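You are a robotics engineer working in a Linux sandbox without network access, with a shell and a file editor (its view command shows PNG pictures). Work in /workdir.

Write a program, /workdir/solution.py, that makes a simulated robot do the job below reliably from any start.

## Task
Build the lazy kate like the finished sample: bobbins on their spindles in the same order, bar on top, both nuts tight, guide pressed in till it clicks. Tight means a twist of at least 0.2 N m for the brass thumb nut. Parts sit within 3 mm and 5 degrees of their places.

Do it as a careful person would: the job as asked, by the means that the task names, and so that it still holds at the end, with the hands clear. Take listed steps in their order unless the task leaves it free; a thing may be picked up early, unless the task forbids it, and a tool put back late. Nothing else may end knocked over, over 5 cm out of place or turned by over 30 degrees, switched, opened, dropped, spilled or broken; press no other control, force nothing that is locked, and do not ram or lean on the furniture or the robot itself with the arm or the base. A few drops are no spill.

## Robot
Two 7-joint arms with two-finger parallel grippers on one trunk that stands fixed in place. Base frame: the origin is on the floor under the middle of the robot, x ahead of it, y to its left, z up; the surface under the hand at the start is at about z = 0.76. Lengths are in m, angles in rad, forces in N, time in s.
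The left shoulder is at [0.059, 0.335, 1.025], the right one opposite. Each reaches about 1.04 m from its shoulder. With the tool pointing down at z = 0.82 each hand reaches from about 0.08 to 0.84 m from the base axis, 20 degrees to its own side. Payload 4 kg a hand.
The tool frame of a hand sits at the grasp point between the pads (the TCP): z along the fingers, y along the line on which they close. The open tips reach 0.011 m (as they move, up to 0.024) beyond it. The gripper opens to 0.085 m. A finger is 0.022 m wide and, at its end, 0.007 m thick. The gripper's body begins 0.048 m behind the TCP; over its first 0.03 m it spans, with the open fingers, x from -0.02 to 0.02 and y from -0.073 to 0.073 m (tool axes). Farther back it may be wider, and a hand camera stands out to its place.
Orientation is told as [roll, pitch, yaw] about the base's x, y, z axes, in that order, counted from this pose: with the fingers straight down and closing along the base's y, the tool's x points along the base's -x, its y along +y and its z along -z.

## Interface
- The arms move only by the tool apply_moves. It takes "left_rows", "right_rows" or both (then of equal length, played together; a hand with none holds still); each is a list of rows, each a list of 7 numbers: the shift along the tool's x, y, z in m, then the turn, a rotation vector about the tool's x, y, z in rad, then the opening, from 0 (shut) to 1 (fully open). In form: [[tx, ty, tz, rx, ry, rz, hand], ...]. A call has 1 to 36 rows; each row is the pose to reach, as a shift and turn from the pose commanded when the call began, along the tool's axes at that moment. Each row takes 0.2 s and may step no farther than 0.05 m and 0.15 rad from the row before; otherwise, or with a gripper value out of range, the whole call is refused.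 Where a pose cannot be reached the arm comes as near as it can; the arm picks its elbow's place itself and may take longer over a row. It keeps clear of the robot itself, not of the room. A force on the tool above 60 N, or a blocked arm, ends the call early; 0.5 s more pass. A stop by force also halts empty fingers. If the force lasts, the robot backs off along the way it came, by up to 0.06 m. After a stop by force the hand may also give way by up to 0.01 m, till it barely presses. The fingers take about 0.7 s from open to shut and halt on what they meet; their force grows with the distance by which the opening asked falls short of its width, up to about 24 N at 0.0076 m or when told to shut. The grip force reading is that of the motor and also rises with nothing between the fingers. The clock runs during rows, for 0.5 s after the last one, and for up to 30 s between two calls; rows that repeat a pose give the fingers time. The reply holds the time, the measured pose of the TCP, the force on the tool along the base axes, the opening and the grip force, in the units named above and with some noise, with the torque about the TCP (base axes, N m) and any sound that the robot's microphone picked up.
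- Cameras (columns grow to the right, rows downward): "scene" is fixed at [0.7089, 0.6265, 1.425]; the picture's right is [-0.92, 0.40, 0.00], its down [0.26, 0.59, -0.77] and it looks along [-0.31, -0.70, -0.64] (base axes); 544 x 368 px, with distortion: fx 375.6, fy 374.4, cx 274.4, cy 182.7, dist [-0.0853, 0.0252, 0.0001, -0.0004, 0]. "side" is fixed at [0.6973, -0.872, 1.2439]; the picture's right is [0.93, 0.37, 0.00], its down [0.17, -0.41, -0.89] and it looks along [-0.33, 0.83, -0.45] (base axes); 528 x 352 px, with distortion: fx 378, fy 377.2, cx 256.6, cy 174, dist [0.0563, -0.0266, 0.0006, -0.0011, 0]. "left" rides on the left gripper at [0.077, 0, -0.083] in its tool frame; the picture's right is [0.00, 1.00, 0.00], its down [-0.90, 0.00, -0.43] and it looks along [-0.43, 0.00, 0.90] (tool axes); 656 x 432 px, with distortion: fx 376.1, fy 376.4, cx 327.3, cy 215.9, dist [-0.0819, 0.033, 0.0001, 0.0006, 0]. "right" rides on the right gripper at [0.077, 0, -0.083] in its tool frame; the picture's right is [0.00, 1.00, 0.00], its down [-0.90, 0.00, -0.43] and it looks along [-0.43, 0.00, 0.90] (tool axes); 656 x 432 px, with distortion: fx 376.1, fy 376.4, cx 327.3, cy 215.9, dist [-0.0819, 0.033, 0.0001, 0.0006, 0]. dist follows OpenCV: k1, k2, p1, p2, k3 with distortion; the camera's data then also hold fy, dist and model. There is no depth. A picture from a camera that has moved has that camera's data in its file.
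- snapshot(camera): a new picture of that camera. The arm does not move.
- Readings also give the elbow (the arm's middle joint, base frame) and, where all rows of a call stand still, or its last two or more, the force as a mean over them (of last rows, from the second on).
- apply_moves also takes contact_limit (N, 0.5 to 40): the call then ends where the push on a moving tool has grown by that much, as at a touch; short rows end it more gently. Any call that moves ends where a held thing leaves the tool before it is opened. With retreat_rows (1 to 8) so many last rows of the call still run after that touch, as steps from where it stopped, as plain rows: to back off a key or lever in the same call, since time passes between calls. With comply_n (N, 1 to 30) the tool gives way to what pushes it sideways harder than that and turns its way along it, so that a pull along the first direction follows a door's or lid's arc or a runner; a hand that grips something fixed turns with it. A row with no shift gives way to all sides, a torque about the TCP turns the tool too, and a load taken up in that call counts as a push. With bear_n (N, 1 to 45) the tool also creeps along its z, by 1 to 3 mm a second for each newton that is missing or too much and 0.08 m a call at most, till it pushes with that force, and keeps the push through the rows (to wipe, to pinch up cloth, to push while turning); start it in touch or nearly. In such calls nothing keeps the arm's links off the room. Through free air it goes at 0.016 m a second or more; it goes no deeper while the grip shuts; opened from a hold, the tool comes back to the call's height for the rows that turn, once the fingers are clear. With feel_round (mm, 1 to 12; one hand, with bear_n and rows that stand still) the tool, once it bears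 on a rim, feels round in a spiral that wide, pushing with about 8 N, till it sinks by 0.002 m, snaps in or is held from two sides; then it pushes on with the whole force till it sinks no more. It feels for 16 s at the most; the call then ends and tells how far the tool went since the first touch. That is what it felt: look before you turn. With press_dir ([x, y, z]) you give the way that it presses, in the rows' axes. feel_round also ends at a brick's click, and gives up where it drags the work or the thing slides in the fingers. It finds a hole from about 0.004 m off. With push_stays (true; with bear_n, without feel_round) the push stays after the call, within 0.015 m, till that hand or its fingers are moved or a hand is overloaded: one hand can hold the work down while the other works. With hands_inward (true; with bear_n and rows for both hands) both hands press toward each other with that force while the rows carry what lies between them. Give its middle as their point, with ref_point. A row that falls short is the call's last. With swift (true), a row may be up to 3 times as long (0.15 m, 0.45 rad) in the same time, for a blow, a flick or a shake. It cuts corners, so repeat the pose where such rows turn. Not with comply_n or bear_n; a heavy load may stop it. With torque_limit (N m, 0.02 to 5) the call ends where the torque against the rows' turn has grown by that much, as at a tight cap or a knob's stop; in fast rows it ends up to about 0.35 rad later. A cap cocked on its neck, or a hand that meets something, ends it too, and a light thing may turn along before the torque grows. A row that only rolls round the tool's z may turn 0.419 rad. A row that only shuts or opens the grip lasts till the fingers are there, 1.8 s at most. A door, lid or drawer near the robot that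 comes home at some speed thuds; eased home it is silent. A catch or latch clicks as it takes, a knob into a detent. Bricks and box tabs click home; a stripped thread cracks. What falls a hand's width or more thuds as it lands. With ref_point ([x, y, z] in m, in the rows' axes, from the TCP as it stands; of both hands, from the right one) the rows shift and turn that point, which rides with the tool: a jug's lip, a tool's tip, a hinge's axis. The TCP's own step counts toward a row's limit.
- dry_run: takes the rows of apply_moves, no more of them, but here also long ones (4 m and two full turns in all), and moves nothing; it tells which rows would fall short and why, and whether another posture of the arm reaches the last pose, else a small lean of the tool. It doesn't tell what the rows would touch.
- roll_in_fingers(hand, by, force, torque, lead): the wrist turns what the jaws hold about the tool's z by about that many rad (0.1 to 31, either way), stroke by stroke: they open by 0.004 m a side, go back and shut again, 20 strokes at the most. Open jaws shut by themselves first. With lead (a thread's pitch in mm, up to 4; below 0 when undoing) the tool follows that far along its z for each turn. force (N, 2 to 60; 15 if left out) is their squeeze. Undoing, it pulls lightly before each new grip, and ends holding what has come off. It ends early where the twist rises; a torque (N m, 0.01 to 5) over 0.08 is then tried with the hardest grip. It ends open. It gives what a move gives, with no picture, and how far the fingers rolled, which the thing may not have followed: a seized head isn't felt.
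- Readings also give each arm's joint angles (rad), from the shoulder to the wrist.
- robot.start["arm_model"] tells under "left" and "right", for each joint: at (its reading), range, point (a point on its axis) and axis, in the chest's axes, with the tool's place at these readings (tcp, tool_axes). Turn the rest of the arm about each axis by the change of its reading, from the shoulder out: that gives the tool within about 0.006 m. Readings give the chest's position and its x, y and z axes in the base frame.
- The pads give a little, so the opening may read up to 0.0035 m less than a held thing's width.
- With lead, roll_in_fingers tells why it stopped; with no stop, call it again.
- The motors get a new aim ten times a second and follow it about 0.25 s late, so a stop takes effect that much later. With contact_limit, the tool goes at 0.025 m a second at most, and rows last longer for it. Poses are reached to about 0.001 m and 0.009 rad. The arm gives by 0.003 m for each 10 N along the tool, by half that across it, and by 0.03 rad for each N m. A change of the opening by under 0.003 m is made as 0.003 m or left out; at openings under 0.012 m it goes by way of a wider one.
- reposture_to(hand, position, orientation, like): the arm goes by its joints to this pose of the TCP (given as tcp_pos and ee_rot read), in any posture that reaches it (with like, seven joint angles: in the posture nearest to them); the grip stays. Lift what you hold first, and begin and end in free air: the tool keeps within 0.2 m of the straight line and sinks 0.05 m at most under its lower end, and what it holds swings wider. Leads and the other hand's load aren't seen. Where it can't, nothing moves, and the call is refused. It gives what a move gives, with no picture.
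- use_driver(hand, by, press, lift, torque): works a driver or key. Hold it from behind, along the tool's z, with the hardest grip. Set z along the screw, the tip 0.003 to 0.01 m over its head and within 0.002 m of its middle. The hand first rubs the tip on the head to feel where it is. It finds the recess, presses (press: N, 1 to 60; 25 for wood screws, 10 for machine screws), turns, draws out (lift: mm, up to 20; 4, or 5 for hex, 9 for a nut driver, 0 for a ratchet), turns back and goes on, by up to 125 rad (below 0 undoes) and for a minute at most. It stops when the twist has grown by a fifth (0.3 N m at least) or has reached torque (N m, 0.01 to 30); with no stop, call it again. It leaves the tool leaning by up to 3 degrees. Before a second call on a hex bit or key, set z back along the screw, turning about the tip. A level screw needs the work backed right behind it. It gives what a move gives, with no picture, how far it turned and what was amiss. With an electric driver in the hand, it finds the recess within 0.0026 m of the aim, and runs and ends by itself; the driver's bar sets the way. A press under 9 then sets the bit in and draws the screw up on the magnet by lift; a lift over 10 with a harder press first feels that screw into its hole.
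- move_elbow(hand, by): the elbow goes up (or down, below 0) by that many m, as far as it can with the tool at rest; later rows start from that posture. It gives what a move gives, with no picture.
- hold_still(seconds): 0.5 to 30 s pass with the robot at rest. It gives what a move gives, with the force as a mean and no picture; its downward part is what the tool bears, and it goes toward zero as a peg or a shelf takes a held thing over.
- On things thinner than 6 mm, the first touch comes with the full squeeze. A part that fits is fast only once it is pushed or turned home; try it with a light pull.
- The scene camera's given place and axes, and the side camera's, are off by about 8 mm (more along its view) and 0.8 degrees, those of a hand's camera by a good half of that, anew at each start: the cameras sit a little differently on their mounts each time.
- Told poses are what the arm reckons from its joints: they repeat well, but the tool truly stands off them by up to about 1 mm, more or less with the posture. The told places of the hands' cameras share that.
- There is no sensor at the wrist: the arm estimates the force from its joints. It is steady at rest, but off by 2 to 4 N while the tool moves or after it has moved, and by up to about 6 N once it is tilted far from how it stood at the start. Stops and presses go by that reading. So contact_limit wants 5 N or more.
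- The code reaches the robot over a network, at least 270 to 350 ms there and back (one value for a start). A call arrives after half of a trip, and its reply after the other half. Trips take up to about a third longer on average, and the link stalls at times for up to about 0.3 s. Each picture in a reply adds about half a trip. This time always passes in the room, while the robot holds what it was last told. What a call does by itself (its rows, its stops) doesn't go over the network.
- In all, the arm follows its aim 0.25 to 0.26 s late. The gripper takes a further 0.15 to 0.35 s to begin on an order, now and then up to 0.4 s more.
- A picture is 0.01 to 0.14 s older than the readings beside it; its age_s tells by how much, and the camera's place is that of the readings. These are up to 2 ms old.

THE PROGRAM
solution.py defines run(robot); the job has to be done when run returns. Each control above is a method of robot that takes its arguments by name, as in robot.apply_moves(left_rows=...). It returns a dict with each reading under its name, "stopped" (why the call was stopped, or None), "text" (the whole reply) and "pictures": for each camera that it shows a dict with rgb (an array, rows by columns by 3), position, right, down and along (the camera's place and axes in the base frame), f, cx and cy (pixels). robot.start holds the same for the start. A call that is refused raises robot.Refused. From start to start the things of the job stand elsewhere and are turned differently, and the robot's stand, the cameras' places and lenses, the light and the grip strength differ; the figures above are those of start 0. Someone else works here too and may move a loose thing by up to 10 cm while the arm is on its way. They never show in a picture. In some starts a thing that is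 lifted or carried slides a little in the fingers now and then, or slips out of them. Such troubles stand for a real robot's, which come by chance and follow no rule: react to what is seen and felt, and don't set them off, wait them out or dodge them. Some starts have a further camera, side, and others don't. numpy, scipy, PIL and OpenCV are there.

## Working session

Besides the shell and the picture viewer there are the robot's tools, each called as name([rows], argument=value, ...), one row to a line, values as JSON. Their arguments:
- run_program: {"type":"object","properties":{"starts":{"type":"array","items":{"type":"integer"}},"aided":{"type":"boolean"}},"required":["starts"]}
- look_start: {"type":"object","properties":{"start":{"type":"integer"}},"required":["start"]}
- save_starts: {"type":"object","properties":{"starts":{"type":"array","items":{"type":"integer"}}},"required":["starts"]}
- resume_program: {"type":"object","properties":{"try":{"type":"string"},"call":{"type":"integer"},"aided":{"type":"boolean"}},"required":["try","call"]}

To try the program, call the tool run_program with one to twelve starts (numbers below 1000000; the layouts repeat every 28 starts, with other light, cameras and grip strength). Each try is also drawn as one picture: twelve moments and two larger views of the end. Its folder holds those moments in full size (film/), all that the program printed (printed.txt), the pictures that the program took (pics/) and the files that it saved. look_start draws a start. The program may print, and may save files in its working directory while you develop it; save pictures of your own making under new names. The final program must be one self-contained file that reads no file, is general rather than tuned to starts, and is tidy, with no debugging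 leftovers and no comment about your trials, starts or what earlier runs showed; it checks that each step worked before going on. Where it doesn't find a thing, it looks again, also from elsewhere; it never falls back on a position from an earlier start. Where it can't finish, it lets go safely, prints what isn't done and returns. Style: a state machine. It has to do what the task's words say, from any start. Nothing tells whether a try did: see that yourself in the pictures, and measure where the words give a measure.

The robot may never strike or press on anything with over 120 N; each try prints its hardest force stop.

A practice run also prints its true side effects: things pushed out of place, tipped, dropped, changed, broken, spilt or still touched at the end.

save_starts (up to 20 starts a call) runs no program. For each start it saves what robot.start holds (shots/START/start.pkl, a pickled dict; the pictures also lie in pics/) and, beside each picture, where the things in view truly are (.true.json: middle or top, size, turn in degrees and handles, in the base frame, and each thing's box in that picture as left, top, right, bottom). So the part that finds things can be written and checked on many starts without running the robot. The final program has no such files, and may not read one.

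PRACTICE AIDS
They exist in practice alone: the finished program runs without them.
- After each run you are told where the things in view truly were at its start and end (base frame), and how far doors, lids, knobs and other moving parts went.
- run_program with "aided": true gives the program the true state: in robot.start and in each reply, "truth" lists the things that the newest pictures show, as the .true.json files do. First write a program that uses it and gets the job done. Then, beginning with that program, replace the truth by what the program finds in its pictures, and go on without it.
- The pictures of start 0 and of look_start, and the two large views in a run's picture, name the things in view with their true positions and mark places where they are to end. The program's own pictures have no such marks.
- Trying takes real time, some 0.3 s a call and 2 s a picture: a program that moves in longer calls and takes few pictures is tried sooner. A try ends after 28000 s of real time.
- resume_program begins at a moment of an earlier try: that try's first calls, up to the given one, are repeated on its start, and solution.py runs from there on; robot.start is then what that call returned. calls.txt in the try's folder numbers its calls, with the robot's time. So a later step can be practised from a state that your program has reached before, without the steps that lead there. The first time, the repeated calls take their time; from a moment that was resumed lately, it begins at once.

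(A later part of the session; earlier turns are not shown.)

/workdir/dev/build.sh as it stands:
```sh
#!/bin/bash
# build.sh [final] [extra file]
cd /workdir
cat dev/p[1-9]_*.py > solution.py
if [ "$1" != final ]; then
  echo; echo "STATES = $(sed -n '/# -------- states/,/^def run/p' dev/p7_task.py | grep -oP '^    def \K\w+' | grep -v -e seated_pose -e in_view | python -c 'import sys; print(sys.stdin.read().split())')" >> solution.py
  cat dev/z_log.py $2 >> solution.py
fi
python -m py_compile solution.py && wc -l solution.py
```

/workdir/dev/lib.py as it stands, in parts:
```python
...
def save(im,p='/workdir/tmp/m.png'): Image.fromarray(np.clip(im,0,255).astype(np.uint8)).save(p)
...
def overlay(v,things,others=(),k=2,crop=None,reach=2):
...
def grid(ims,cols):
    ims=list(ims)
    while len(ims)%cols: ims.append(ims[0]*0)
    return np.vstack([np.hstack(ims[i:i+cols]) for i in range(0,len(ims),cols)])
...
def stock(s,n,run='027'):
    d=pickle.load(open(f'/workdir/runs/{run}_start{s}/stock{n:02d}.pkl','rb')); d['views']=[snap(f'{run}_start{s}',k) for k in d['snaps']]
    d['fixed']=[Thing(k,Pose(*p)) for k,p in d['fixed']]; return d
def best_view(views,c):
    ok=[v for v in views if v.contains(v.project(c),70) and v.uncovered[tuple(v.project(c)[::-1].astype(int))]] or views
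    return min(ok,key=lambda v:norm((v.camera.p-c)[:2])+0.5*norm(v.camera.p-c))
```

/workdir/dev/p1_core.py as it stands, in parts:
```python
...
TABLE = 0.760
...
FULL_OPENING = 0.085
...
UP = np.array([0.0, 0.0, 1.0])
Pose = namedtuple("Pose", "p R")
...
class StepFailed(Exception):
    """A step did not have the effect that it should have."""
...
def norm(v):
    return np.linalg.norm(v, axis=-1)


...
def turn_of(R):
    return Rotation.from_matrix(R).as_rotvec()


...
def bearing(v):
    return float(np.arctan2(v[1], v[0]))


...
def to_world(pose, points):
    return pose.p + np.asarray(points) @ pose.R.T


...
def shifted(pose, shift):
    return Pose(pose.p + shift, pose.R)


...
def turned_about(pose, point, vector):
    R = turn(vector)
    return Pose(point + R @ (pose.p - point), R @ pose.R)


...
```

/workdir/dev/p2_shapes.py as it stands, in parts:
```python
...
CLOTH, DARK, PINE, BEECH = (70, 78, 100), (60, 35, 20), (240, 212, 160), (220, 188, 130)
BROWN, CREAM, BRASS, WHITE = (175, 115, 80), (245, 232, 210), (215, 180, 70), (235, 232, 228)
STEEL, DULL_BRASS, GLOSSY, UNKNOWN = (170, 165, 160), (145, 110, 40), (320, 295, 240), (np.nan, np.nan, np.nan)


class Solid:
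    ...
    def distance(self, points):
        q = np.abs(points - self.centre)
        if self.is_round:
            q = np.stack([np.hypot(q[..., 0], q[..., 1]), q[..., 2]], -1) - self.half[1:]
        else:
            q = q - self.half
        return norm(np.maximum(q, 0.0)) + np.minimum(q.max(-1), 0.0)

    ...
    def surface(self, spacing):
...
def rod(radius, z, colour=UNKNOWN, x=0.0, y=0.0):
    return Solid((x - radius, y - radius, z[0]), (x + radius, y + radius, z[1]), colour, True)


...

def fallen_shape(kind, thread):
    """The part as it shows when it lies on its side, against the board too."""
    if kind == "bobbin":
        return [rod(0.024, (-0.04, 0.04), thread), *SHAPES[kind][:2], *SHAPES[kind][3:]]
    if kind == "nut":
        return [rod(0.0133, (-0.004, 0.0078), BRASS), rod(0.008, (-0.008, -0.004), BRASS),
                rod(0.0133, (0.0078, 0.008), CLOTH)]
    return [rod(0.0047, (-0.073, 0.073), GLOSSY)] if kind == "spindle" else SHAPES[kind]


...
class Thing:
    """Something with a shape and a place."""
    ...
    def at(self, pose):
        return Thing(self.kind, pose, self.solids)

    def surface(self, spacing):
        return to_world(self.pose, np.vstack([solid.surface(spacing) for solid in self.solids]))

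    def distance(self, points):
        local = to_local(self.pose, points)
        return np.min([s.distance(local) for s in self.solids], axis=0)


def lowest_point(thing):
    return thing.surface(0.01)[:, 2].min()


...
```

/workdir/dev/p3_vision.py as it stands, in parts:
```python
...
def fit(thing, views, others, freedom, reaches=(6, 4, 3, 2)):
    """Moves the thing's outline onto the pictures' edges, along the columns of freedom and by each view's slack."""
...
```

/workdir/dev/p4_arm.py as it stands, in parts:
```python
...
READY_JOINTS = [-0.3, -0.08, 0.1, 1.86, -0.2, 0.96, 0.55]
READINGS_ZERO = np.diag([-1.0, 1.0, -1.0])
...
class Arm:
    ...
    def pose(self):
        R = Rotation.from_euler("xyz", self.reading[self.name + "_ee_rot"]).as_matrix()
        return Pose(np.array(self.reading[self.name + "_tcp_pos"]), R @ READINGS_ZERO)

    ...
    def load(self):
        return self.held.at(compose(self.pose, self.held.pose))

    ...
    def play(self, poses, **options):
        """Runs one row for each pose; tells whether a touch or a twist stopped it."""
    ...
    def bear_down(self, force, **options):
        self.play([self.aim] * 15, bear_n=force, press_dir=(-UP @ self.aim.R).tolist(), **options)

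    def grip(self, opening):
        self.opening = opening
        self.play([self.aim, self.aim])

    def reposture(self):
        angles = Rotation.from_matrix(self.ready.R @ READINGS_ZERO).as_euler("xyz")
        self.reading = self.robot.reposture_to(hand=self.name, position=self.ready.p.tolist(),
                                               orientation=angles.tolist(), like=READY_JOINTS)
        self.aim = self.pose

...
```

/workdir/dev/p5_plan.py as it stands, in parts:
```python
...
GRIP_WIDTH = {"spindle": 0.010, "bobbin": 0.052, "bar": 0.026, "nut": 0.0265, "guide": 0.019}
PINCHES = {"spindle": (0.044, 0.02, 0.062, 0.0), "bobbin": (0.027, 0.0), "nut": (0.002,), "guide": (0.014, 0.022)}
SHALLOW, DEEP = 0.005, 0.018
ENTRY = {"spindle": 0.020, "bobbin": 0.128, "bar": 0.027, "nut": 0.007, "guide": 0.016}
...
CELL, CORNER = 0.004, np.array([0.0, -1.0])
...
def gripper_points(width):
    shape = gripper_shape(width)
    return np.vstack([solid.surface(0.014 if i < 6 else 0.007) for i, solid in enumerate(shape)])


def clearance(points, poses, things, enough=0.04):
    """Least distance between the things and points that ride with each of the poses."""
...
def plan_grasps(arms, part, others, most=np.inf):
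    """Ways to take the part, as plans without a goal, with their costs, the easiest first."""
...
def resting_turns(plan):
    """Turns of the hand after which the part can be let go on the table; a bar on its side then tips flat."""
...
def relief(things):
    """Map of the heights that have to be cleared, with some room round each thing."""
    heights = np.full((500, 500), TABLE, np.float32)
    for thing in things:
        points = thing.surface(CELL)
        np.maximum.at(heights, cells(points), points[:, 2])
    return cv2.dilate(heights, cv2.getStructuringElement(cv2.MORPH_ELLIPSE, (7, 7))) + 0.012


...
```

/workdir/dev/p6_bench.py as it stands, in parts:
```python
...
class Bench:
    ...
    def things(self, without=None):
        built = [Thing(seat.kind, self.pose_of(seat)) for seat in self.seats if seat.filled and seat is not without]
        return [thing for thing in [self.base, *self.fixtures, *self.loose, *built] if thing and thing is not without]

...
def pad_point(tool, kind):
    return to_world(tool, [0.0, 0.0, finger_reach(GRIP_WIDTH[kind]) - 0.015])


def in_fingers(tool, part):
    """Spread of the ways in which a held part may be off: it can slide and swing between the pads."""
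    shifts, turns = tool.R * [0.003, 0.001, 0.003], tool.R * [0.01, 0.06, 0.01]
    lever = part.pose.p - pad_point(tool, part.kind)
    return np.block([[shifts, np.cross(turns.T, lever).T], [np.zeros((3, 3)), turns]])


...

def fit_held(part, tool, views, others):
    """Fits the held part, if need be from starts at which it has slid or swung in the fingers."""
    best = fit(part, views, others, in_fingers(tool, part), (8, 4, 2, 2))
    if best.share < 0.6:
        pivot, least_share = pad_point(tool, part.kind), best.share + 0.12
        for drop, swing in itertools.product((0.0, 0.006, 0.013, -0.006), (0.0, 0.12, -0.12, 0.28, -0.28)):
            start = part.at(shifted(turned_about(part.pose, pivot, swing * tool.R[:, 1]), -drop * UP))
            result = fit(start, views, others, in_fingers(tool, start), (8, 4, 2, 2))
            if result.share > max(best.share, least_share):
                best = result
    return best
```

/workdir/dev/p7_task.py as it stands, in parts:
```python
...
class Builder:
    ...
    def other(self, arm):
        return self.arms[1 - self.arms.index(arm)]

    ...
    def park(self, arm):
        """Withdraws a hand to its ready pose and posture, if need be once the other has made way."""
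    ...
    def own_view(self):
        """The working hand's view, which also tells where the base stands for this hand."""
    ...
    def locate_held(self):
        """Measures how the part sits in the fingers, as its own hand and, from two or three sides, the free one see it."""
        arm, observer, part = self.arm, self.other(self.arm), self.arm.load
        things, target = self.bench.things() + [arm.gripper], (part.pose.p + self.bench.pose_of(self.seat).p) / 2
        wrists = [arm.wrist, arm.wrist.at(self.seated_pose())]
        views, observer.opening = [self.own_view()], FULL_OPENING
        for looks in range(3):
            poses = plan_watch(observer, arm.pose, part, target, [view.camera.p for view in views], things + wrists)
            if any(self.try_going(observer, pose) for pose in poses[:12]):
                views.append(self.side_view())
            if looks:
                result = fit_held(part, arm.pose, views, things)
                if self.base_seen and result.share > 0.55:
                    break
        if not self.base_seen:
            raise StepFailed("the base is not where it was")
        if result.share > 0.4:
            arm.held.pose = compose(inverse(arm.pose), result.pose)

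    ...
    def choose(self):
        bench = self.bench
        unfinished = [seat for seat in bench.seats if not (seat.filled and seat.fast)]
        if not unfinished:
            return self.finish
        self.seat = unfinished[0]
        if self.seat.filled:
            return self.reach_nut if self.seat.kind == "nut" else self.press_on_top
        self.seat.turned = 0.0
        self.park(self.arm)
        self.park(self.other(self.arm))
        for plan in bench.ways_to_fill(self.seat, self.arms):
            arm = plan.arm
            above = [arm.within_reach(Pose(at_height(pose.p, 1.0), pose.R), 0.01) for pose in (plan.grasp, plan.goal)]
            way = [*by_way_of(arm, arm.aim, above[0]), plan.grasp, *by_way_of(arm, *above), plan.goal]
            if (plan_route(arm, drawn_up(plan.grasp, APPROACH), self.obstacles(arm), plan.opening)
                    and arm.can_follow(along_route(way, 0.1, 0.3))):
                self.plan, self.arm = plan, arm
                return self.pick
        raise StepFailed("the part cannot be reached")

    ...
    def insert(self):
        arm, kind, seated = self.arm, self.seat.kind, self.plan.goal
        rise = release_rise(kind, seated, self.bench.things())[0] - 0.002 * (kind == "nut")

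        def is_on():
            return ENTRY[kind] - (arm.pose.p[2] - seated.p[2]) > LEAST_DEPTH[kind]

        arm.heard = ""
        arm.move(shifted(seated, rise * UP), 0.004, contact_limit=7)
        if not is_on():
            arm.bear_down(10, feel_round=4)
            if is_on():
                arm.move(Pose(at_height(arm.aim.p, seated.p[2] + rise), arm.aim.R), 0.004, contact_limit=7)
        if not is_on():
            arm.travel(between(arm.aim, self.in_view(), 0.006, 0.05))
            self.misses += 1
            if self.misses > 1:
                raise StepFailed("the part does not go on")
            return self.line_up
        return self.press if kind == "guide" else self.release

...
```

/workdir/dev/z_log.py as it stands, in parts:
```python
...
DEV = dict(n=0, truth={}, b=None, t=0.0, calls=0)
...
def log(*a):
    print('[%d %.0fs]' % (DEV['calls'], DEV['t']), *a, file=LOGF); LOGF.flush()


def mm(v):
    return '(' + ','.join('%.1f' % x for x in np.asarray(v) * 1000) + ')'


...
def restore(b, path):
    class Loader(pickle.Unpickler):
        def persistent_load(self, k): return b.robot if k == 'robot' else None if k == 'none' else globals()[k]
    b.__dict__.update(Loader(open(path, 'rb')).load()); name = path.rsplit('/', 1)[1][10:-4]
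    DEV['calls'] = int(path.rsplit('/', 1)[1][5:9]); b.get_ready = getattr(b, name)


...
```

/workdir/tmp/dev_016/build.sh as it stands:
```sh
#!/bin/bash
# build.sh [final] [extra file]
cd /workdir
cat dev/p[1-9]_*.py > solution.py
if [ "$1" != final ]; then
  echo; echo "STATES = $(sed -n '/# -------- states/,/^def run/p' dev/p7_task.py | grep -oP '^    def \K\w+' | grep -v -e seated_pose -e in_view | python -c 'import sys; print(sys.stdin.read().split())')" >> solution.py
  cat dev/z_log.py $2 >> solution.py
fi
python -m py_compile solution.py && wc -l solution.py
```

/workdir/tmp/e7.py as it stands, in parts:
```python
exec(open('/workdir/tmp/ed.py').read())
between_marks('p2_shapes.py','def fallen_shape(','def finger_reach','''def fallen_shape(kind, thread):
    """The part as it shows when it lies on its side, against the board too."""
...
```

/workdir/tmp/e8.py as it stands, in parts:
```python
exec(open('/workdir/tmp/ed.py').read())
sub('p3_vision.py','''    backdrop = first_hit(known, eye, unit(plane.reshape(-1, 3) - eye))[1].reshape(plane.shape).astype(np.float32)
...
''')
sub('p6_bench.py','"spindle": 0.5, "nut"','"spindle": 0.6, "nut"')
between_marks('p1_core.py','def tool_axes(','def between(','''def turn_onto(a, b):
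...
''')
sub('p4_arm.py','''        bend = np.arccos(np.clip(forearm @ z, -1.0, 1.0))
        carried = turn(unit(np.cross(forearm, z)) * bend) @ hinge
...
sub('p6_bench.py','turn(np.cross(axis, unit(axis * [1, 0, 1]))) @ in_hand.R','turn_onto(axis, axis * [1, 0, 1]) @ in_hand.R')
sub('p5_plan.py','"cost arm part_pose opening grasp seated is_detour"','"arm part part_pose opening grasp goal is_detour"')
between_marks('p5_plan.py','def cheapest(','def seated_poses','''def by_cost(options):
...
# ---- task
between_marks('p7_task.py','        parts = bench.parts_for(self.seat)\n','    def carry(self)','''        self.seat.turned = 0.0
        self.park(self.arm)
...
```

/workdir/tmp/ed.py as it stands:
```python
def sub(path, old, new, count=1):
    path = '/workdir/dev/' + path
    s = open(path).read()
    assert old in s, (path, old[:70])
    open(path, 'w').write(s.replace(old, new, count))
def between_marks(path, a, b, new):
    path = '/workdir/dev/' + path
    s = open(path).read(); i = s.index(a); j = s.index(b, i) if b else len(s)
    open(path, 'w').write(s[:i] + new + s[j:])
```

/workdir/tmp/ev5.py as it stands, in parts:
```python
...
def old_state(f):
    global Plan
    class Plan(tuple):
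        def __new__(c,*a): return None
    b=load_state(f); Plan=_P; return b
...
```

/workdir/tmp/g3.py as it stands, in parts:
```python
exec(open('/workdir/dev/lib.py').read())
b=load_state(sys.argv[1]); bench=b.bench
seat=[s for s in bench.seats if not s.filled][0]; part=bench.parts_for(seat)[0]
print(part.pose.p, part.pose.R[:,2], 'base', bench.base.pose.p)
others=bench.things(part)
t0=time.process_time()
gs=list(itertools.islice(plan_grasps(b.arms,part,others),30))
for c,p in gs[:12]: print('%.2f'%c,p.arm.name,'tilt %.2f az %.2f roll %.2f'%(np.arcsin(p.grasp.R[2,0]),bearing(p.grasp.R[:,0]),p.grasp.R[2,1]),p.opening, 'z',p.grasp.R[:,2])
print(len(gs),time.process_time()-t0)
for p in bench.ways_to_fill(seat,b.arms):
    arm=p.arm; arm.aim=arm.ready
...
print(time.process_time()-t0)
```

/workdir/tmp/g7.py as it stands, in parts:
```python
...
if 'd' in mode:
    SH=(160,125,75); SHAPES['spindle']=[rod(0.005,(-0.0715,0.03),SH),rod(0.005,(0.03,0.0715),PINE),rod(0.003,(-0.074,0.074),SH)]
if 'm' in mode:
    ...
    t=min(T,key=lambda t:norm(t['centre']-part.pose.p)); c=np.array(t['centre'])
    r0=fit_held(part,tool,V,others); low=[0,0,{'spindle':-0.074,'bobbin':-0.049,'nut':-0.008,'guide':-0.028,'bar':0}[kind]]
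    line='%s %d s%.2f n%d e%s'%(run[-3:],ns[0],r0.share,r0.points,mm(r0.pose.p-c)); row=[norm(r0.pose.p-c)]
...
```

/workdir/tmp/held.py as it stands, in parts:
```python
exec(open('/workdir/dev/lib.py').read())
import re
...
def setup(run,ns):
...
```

View /workdir/tmp/m.png

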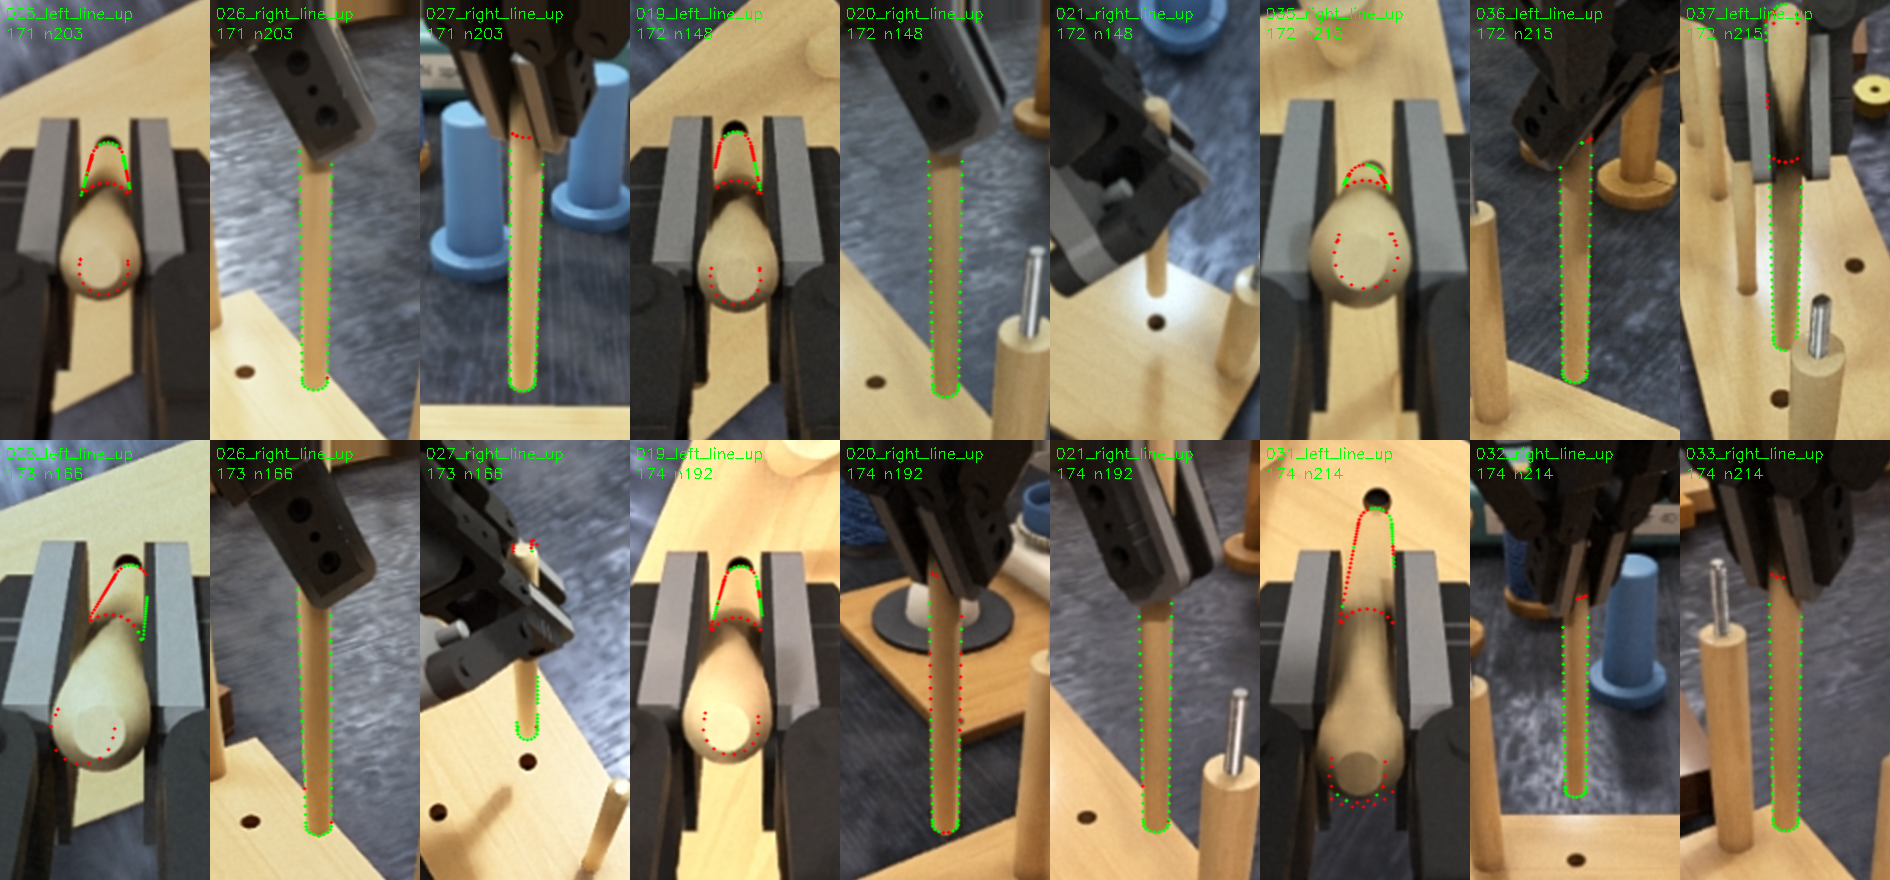

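```bash
cd /workdir; python - <<'E'
s=open('tmp/g7.py').read()
s=s.replace("SHAPES['spindle']=[rod(0.005,(-0.0715,0.03),SH),rod(0.005,(0.03,0.0715),PINE),rod(0.003,(-0.074,0.074),SH)]","SHAPES['spindle']=[rod(0.005,(-0.0715,0.02),SH),rod(0.005,(0.02,0.074)),rod(0.003,(-0.074,0.0),SH)]")
s=s.replace("    r0=fit_held","    if 'o' in mode: V=V[1:]\n    r0=fit_held")
open('tmp/g7.py','w').write(s)
E
(python tmp/g7.py dmo spindle | tail -14 >tmp/o0) & (python tmp/g7.py dm spindle | tail -14 > tmp/o1); wait; cat tmp/o0 tmp/o1
```

```text
176 19 s1.00 n58 e(-1.9,-0.2,4.9) | 1.00 (-7.1,0.2,6.3) | 0.90 (-2.9,0.0,12.8) | 1.00 (-2.0,0.0,1.6)
176 31 s0.92 n75 e(-0.2,0.7,0.8) | 0.91 (-0.2,-0.3,13.1) | 0.95 (2.0,3.1,11.0) | 0.93 (-0.0,-0.3,0.6)
182 31 s0.96 n113 e(-0.1,-0.7,2.4) | 0.98 (-1.3,-0.0,1.6) | 0.96 (-0.8,-0.0,1.0) | 0.97 (-0.5,-0.0,0.6)
186 19 s1.00 n58 e(-1.1,1.8,2.3) | 0.98 (-0.4,-0.7,0.9) | 0.98 (0.1,0.2,-0.2) | 0.96 (-0.0,-0.1,0.2)
195 25 s0.99 n116 e(0.7,-0.9,2.4) | 0.99 (-0.2,0.0,0.8) | 0.97 (-0.1,-0.0,0.4) | 0.97 (-0.2,-0.0,0.4)
dmo 38 mean [1.5502 1.1542 0.9932 0.3438] bad [9 3 2 1] 25s
173 25 s0.83 n142 e(0.1,0.0,1.9) | 0.80 (-0.8,-1.2,6.6) | 0.84 (0.2,0.3,-0.5) | 0.85 (0.2,0.3,-0.5)
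176 19 s1.00 n58 e(-1.9,-0.2,4.9) | 1.00 (-3.5,0.1,3.0) | 1.00 (-1.2,-0.0,1.0) | 1.00 (-2.0,0.0,1.6)
176 31 s0.92 n75 e(-0.2,0.7,0.8) | 0.91 (-0.2,-0.3,13.1) | 0.90 (1.9,3.2,12.4) | 0.93 (-0.0,-0.3,0.6)
179 31 s0.91 n171 e(-1.0,1.0,1.2) | 0.88 (-3.4,0.0,9.7) | 0.92 (0.0,0.0,0.0) | 0.92 (-0.3,-0.1,0.5)
186 19 s0.91 n102 e(-0.7,2.4,1.5) | 0.91 (-0.0,0.1,-0.1) | 0.89 (0.1,0.3,-0.6) | 0.89 (0.0,0.2,-0.5)
186 29 s0.81 n107 e(-0.7,2.5,0.3) | 0.88 (-0.5,-0.6,0.6) | 0.90 (-0.1,-0.0,-0.5) | 0.87 (0.2,0.5,-1.2)
191 29 s0.84 n106 e(1.0,1.6,-1.7) | 0.80 (-0.9,-1.5,11.9) | 0.85 (-0.8,-1.5,7.7) | 0.89 (-0.8,-1.4,2.0)
dm 38 mean [1.6814 1.6631 0.9408 0.6416] bad [11  5  2  2] 114s
```

```bash
cd /workdir; (for k in bobbin guide; do python tmp/g7.py x $k | tail -1; python tmp/g7.py m $k | tail -7; done >tmp/o0) & (for k in nut bar; do python tmp/g7.py x $k | tail -1; python tmp/g7.py m $k | tail -7; done > tmp/o1); wait; cat tmp/o0 tmp/o1
```

```text
x 31 mean [1.183  4.396  1.2947 2.3894] bad [ 1 20  6 13] 32s
172 51 s0.95 n123 e(-2.0,0.2,-1.8) | 0.98 (0.1,0.1,0.0) | 0.97 (0.1,0.1,0.0) | 0.97 (-0.0,0.1,0.1)
176 41 s0.61 n94 e(-0.1,-1.0,0.6) | 0.59 (5.9,-6.5,3.7) | 0.73 (-0.1,1.5,0.3) | 0.74 (-0.3,0.5,-0.1)
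m 31 mean [1.183  0.49   0.2436 0.169 ] bad [1 1 0 0] 57s
x 7 mean [1.4491 1.1891 0.841  0.643 ] bad [1 2 1 0] 5s
191 85 s0.85 n80 e(1.6,-0.2,1.0) | 0.75 (-1.4,0.2,1.9) | 0.84 (-0.1,-0.0,0.2) | 0.86 (-0.0,0.2,-0.1)
m 7 mean [1.2835 0.9219 0.5887 0.6522] bad [0 1 0 0] 28s
x 21 mean [1.7783 0.6697 0.7377 0.6823] bad [5 0 0 1] 5s
179 87 s0.87 n137 e(-0.2,0.8,-1.1) | 0.88 (0.3,-0.0,1.5) | 0.88 (0.4,0.8,-1.8) | 0.90 (-0.5,0.2,-2.7)
182 74 s0.88 n149 e(-2.7,0.3,-0.7) | 0.87 (0.1,0.8,1.1) | 0.89 (0.4,1.2,0.7) | 0.83 (-0.3,0.5,0.5)
195 87 s0.70 n175 e(-0.8,-0.4,-5.1) | 0.72 (0.1,0.4,0.2) | 0.71 (0.2,0.7,-0.1) | 0.72 (-0.1,0.3,-0.1)
m 21 mean [1.7873 0.6511 0.7186 0.6881] bad [5 0 0 1] 87s
x 10 mean [1.2242 0.0591 0.2287 0.0526] bad [1 0 0 0] 14s
m 10 mean [1.2242 0.0591 0.121  0.0547] bad [1 0 0 0] 62s
```

```bash
cd /workdir; cp -r dev tmp/dev_028; cat > tmp/e9.py <<'E'
exec(open('/workdir/tmp/ed.py').read())
sub('p2_shapes.py','''STEEL, DULL_BRASS, GLOSSY, UNKNOWN = (170, 165, 160), (145, 110, 40), (320, 295, 240), (np.nan, np.nan, np.nan)
''','''STEEL, DULL_BRASS, GLOSSY, SHADED = (170, 165, 160), (145, 110, 40), (320, 295, 240), (160, 125, 75)
UNKNOWN = (np.nan, np.nan, np.nan)
''')
sub('p2_shapes.py','''def fallen_shape(''','''HANGING_SPINDLE = [rod(0.005, (-0.0715, 0.02), SHADED), rod(0.005, (0.02, 0.074)), rod(0.003, (-0.074, 0.0), SHADED)]


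def fallen_shape(''')
sub('p2_shapes.py','''}


HANGING''','''}
HANGING''')
between_marks('p6_bench.py','def fit_held(',None,'''def fit_held(part, tool, views, others):
    """Fits the held part, if need be from starts at which it has slid or swung in the fingers."""
    best = fit(part, views, others, in_fingers(tool, part), (8, 4, 2, 2))
    pivot, least_share = pad_point(tool, part.kind), best.share + 0.06
    for drop, swing in itertools.product((0.0, 0.007, 0.014, 0.021, -0.007), (0.0, 0.12, -0.12, 0.28, -0.28)):
        if best.share > 0.93:
            break
        start = part.at(shifted(turned_about(part.pose, pivot, swing * tool.R[:, 1]), -drop * UP))
        result = fit(start, views, others, in_fingers(tool, start), (8, 4, 2, 2))
        if result.share > max(best.share, least_share):
            best = result
    return best


''')
sub('p7_task.py','''        views, observer.opening = [self.own_view()], FULL_OPENING
''','''        views, observer.opening = [self.own_view()], FULL_OPENING
        if part.kind == "spindle":
            part, views = Thing("spindle", part.pose, HANGING_SPINDLE), []
''')
sub('p7_task.py','if self.base_seen and result.share > 0.55:','if self.base_seen and result.share > 0.55 and result.witnesses >= 2:')
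sub('p7_task.py','''            if self.misses > 1:
                raise StepFailed("the part does not go on")''','''            if self.misses > 2:
                raise StepFailed("the part does not go on")''')
sub('p5_plan.py','''    """Map of the heights that have to be cleared, with some room round each thing."""
    heights = np.full((500, 500), TABLE, np.float32)
    for thing in things:
        points = thing.surface(CELL)
''','''    """Map of the heights that have to be cleared, with some room round each thing and more round the tippy guide."""
    heights = np.full((500, 500), TABLE, np.float32)
    for thing in things:
        points = thing.pose.p + (thing.surface(CELL) - thing.pose.p) * (2.0 if thing.kind == "guide" else 1.0)
''')
sub('p5_plan.py','"guide": (0.014, 0.022)}','''
           "guide": (0.014, 0.022, -0.009)}''')
sub('p5_plan.py','"nut": (0.002,), \n','"nut": (0.002,),\n')
sub('p4_arm.py','''        angles = Rotation.from_matrix(self.ready.R @ READINGS_ZERO).as_euler("xyz")
        self.reading = self.robot.reposture_to(hand=self.name, position=self.ready.p.tolist(),
                                               orientation=angles.tolist(), like=READY_JOINTS)
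''','''        """Goes by the joints to the ready pose and posture, if the robot finds a way."""
        angles = Rotation.from_matrix(self.ready.R @ READINGS_ZERO).as_euler("xyz")
        with contextlib.suppress(self.robot.Refused):
            self.reading = self.robot.reposture_to(hand=self.name, position=self.ready.p.tolist(),
                                                   orientation=angles.tolist(), like=READY_JOINTS)
''')
sub('p7_task.py','''        self.park(self.arm)
        self.park(self.other(self.arm))
        for plan''','''        for arm in (self.arm, self.other(self.arm), self.arm):
            self.park(arm)
        for plan''')
E
python tmp/e9.py; python tmp/g3.py runs/028_start287/state0778_choose.pkl
```

```text
[0.6791 0.1005 0.7701] [ 0.5289 -0.8486  0.0099] base [ 0.7326 -0.0589  0.7896]
2.76 left tilt 0.60 az -1.01 roll 0.00 0.027999999999999997 z [ 0.2987 -0.4792 -0.8253]
2.92 left tilt 0.90 az -1.01 roll 0.00 0.027999999999999997 z [ 0.4143 -0.6648 -0.6216]
3.02 left tilt -0.50 az 2.13 roll 0.00 0.027999999999999997 z [ 0.2536 -0.4069 -0.8776]
3.10 left tilt -0.90 az 2.13 roll 0.00 0.027999999999999997 z [ 0.4143 -0.6648 -0.6216]
3.10 left tilt -0.70 az 2.13 roll 0.00 0.027999999999999997 z [ 0.3408 -0.5467 -0.7648]
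3.25 left tilt 0.88 az -1.26 roll -0.20 0.039 z [ 0.5203 -0.5984 -0.6092]
3.27 left tilt -0.68 az 1.96 roll 0.20 0.039 z [ 0.4706 -0.4654 -0.7496]
3.28 left tilt -0.88 az 1.88 roll 0.20 0.039 z [ 0.5203 -0.5984 -0.6092]
3.32 left tilt -0.30 az 2.13 roll 0.00 0.027999999999999997 z [ 0.1563 -0.2508 -0.9553]
3.76 right tilt 0.00 az 2.13 roll 0.20 0.039 z [ 0.1684  0.1054 -0.9801]
3.98 left tilt 0.00 az 2.13 roll 0.20 0.039 z [ 0.1684  0.1054 -0.9801]
4.54 left tilt 0.00 az 2.13 roll 0.00 0.039 z [-0.  0. -1.]
15 1.463105089
True left tilt 0.60 az -1.01 roll 0.00 [0.6044 0.2542 0.789 ] [ 0.2943 -0.4722 -0.8309] True
True left tilt 0.60 az -1.01 roll 0.00 [0.5794 0.1042 0.789 ] [ 0.2943 -0.4722 -0.8309] True
True left tilt 0.60 az -1.01 roll 0.00 [0.6289 0.1734 0.789 ] [ 0.491  -0.2618 -0.8309] True
True left tilt 0.60 az -1.01 roll 0.00 [0.5989 0.2484 0.789 ] [ 0.491  -0.2618 -0.8309] True
True left tilt 0.60 az -1.01 roll 0.00 [0.5739 0.0984 0.789 ] [ 0.491  -0.2618 -0.8309] True
True left tilt 0.60 az -1.01 roll 0.00 [0.6271 0.1656 0.789 ] [ 0.5561  0.0188 -0.8309] True
26.885649461
```

```bash
cd /workdir; cat > tmp/g8.py <<'E'
exec(open('/workdir/tmp/ev5.py').read().split('cases=pickle')[0])
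cases=pickle.load(open('tmp/cases.pkl','rb'))
ims=[]
for s,n,k,t in [c for c in cases if '%d/%d'%c[:2] in sys.argv[1:]]:
    c=np.array(t['centre'])
    for f in sorted(glob.glob(f'runs/027_start{s}/state*_choose.pkl')):
        b=old_state(f); part=[p for p in b.bench.loose if p.kind==k and norm(p.pose.p-c)<0.006]
        if part: break
    part=part[0]; bench=b.bench; others=bench.things(part)
    print(s,n,k,t['tilt'],mm(c-bench.base.pose.p),part.pose.R.T.round(2).tolist(),'gap',min((o.distance(part.surface(0.01)).min(),o.kind) for o in others))
    gs=list(itertools.islice(plan_grasps(b.arms,part,others),16))
    for c_,p in gs[:3]:
        print('  %.2f'%c_,p.arm.name,'tilt %.2f az %.2f roll %.2f'%(np.arcsin(p.grasp.R[2,0]),bearing(p.grasp.R[:,0]),p.grasp.R[2,1]),p.opening)
        for R in resting_turns(p):
            middle = (TABLE - lowest_point(part.at(Pose(np.zeros(3), R @ p.part_pose.R)))) * UP
            tool = Pose(middle + R @ (p.grasp.p - p.part_pose.p), R @ p.grasp.R)
            print('     drop',TABLE + 0.001 - to_world(tool, gripper_points(p.opening))[:, 2].min())
    print(len(gs))
    d=stock(s,n); v=best_view(d['views'],c); ims.append(overlay(v,[part],others,k=1))
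save(grid(ims,2))
E
python tmp/g8.py 198/13 221/14 223/12 196/18
```

```text
196 18 nut 39 (-29.5,-161.3,-18.1) [[-1.0, 0.01, -0.01], [-0.02, -0.79, 0.61], [0.0, 0.61, 0.79]] gap (np.float64(0.0014059513940652968), 'sample')
0
198 13 bar 90 (-117.5,-0.1,-16.4) [[0.0, 0.0, -1.0], [-0.16, 0.99, 0.0], [0.99, 0.16, 0.0]] gap (np.float64(0.00278949400269464), 'nut')
  0.61 left tilt 0.30 az -1.41 roll -0.00 0.034
     drop 0.009645968507712155
     drop 0.009645968507714264
  0.61 left tilt 0.30 az -1.41 roll -0.00 0.034
     drop 0.009645968507712155
     drop 0.009645968507714264
  1.45 right tilt 0.30 az 1.73 roll 0.00 0.034
     drop 0.00963980477237103
     drop 0.00963980477236881
16
221 14 bar 128 (-98.9,-82.5,-13.6) [[0.58, 0.09, -0.81], [0.15, -0.99, 0.0], [-0.8, -0.12, -0.59]] gap (np.float64(0.00066219414288618), 'base')
0
223 12 bar 90 (-90.9,-6.3,-16.7) [[0.05, 0.0, -1.0], [0.01, 1.0, 0.0], [1.0, -0.01, 0.05]] gap (np.float64(0.004405929717049173), 'base')
0
```

View /workdir/tmp/m.png

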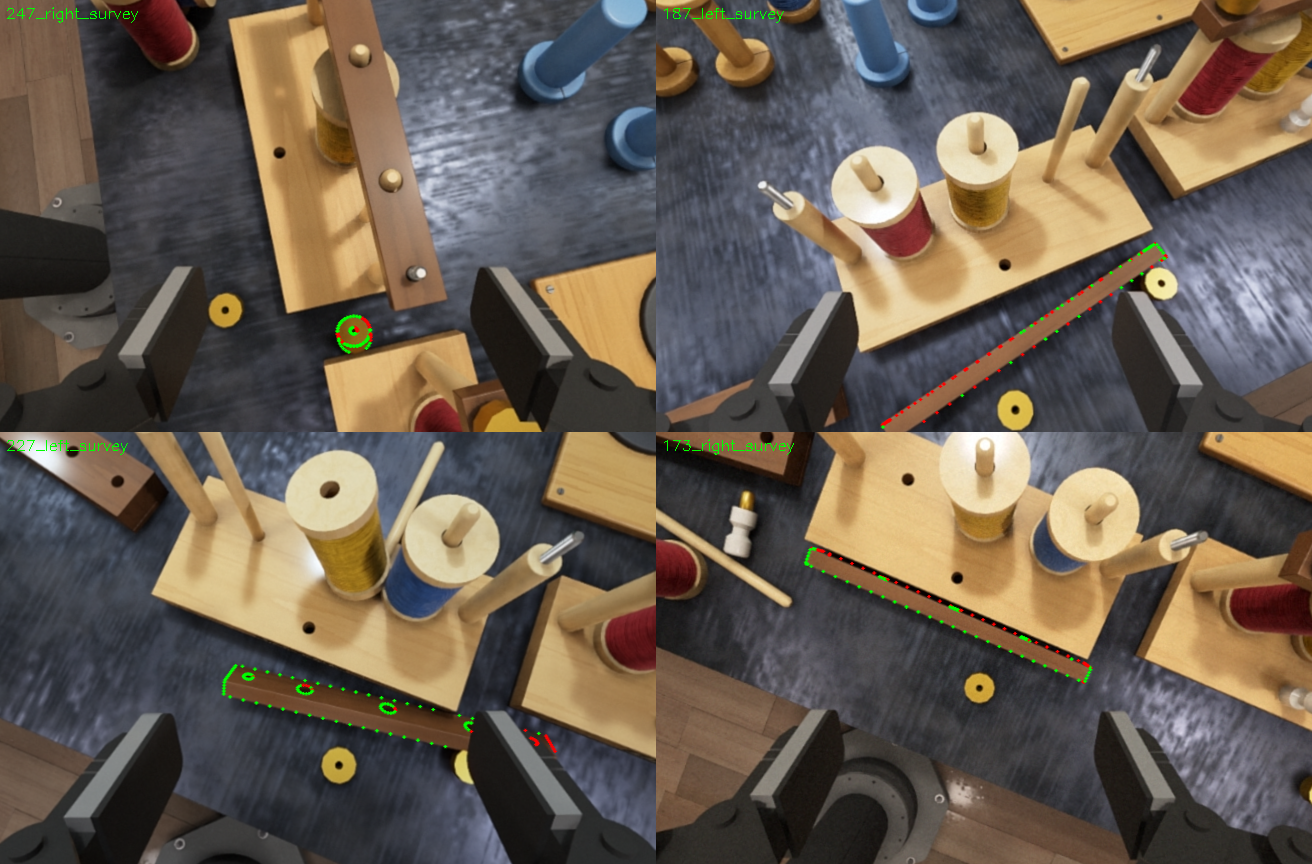

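```bash
cd /workdir; cat > tmp/x6.py <<'E'

def prepare(b):
    restore(b, '/workdir/runs/028_start288/state0630_press.pkl'); DEV['verbose'] = True
    def test():
        arm = b.arm; log('goal', b.plan.goal.p, 'pose', arm.pose.p, turn_of(arm.pose.R @ b.plan.goal.R.T))
        pts = gripper_points(0.019)
        def tell(w): log(w, 'p', arm.pose.p, 'rot', turn_of(arm.pose.R @ b.plan.goal.R.T), 'F', arm.force, 'gap %.4f' % clearance(pts, [arm.pose], b.bench.things()), 'low %.4f' % to_world(arm.pose, pts)[:, 2].min())
        tell('start')
        arm.bear_down(30); tell('pressed'); log(arm.reading['text'][:600])
        arm.reading = b.robot.hold_still(seconds=1.0); tell('still')
        arm.aim = arm.pose
        arm.play([arm.aim] * 2); tell('same rows')
        arm.held = None
        arm.grip(0.031); tell('opened')
    b.get_ready = test
E
dev/build.sh dev tmp/x6.py
```

```text
1936 solution.py
```

resume_program(try="028_start288", call=630)

```text
start 288: the program ran to its end; ended at 1455 s after 4 calls; force stops 0; side effects: none; picture: runs/029_start288/film.png
truly, at the start (base frame, m): wooden spindle middle [0.755, 0.228, 0.84], turned -108.0 degrees; red bobbin middle [0.573, 0.076, 0.809], turned 116.0 degrees; wooden spindle middle [0.74, 0.181, 0.84], turned -108.0 degrees; yellow bobbin middle [0.683, 0.314, 0.809], turned -164.0 degrees; wooden spindle middle [0.725, 0.133, 0.84], turned -108.0 degrees; blue bobbin middle [0.589, 0.236, 0.809], turned -72.0 degrees; top bar middle [0.559, -0.397, 0.767], turned 82.0 degrees; brass thumb nut middle [0.624, -0.382, 0.768], turned -148.0 degrees; brass thumb nut middle [0.623, -0.472, 0.768], turned -88.0 degrees; white thread guide middle [0.687, 0.117, 0.804], turned 131.0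 degrees; lazy kate base middle [0.713, -0.11, 0.842], turned -90.0 degrees; finished sample kate middle [0.733, -0.415, 0.854], turned -90.0 degrees
truly, at the end (base frame, m): wooden spindle middle [0.734, -0.042, 0.843], turned -78.0 degrees; red bobbin middle [0.733, -0.043, 0.838], turned 126.0 degrees; wooden spindle middle [0.734, -0.11, 0.843], turned -149.0 degrees; yellow bobbin middle [0.734, -0.11, 0.838], turned 143.0 degrees; wooden spindle middle [0.734, -0.178, 0.843], turned 175.0 degrees; blue bobbin middle [0.735, -0.178, 0.838], turned -39.0 degrees; top bar middle [0.734, -0.111, 0.904], turned 90.0 degrees; brass thumb nut middle [0.734, -0.225, 0.919], turned -177.0 degrees; brass thumb nut middle [0.734, 0.005, 0.919], turned -114.0 degrees; white thread guide middle [0.676, -0.11, 0.801], turned -29.0 degrees; lazy kate base middle [0.713, -0.11, 0.842], turned -90.0 degrees; spindle stand middle [0.732, 0.157, 0.776], turned -107.0 degrees; ball winder core middle [0.94, -0.08, 0.807], turned -90.0 degrees; finished sample kate middle [0.733, -0.415, 0.854], turned -90.0 degrees; ball winder core middle [1.0, -0.16, 0.807], turned -90.0 degrees; empty spool middle [1.0, 0.06, 0.811], turned -90.0 degrees
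truly, parts that move: ball winder crank turns from 0 (shut) to 360 (open) degrees: 0 at the start, 0 to 0 on the way, 0 at the end; ball winder chuck turns from 0 (shut) to 360 (open) degrees: 0 at the start, 0 to 0 on the way, 0 at the end; ball winder guide arm turns from 0 (shut) to 75 (open) degrees: 0 at the start, 0 to 0 on the way, 0 at the end
Not done: thread guide
..........
```

```bash
cd /workdir; grep -v '   call' runs/029_start288/log.txt | cut -c1-700
```

```text
[630 0s] goal [ 0.6576 -0.1094  0.8275] pose [ 0.6576 -0.1099  0.8282] [-0.0001  0.0001  0.0049]
[630 0s] start p [ 0.6576 -0.1099  0.8282] rot [-0.0001  0.0001  0.0049] F [-1.9  0.9  2. ] gap 0.0176 low 0.8067
[631 1450s] pressed p [ 0.6591 -0.1101  0.822 ] rot [ 0.0065 -0.0422 -0.004 ] F [-9.3 -1.8 29.1] gap 0.0120 low 0.8011
[631 1450s] t: 1449.6
left_tcp_pos: [0.5896, 0.0413, 0.8839]
left_ee_rot: [-0.005, 1.199, 2.087]
left_contact_force: [0.1, 1.8, -1.5]
left_mean force: [0.11, 1.85, -1.5]
left_moment: [-0.13, -0.41, 0.11]
left_gripper_width: 0.0853
left_grasp_force: 0.0
left_joint angles: [0.054, 0.853, -0.063, 2.059, -2.101, 1.035, 2.958]
left_elbow: [0.377, 0.3182, 1.301]
right_tcp_pos: [0.6591, -0.1101, 0.822]
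right_ee_rot: [-0.033, 1.107, 3.102]
right_contact_force: [-9.3, -1.8, 29.1]
right_mean force: [-8.42, -1.6, 25.1]
right_moment: [-0.49, -0.43, -0.53]
right_gripper_width: 0.0187
right_grasp_force: 39.5
right_join
[632 1451s]    hold_still right {'seconds': 1.0} p [0.6591, -0.1101, 0.822] F [-9.3, -1.8, 29.4] M [-0.47, -0.41, -0.53] w 0.0187    
[632 1451s] still p [ 0.6591 -0.1101  0.822 ] rot [ 0.0066 -0.0402 -0.004 ] F [-9.3 -1.8 29.4] gap 0.0119 low 0.8011
[633 1453s] same rows p [ 0.6592 -0.1101  0.822 ] rot [ 0.0066 -0.0402 -0.004 ] F [-9.3 -1.7 29.4] gap 0.0119 low 0.8011
[634 1455s] opened p [ 0.6586 -0.1103  0.8217] rot [ 0.0029 -0.046  -0.0031] F [-0.7  2.4 -0.5] gap 0.0118 low 0.8009
[634 1455s] END ['thread guide']
```

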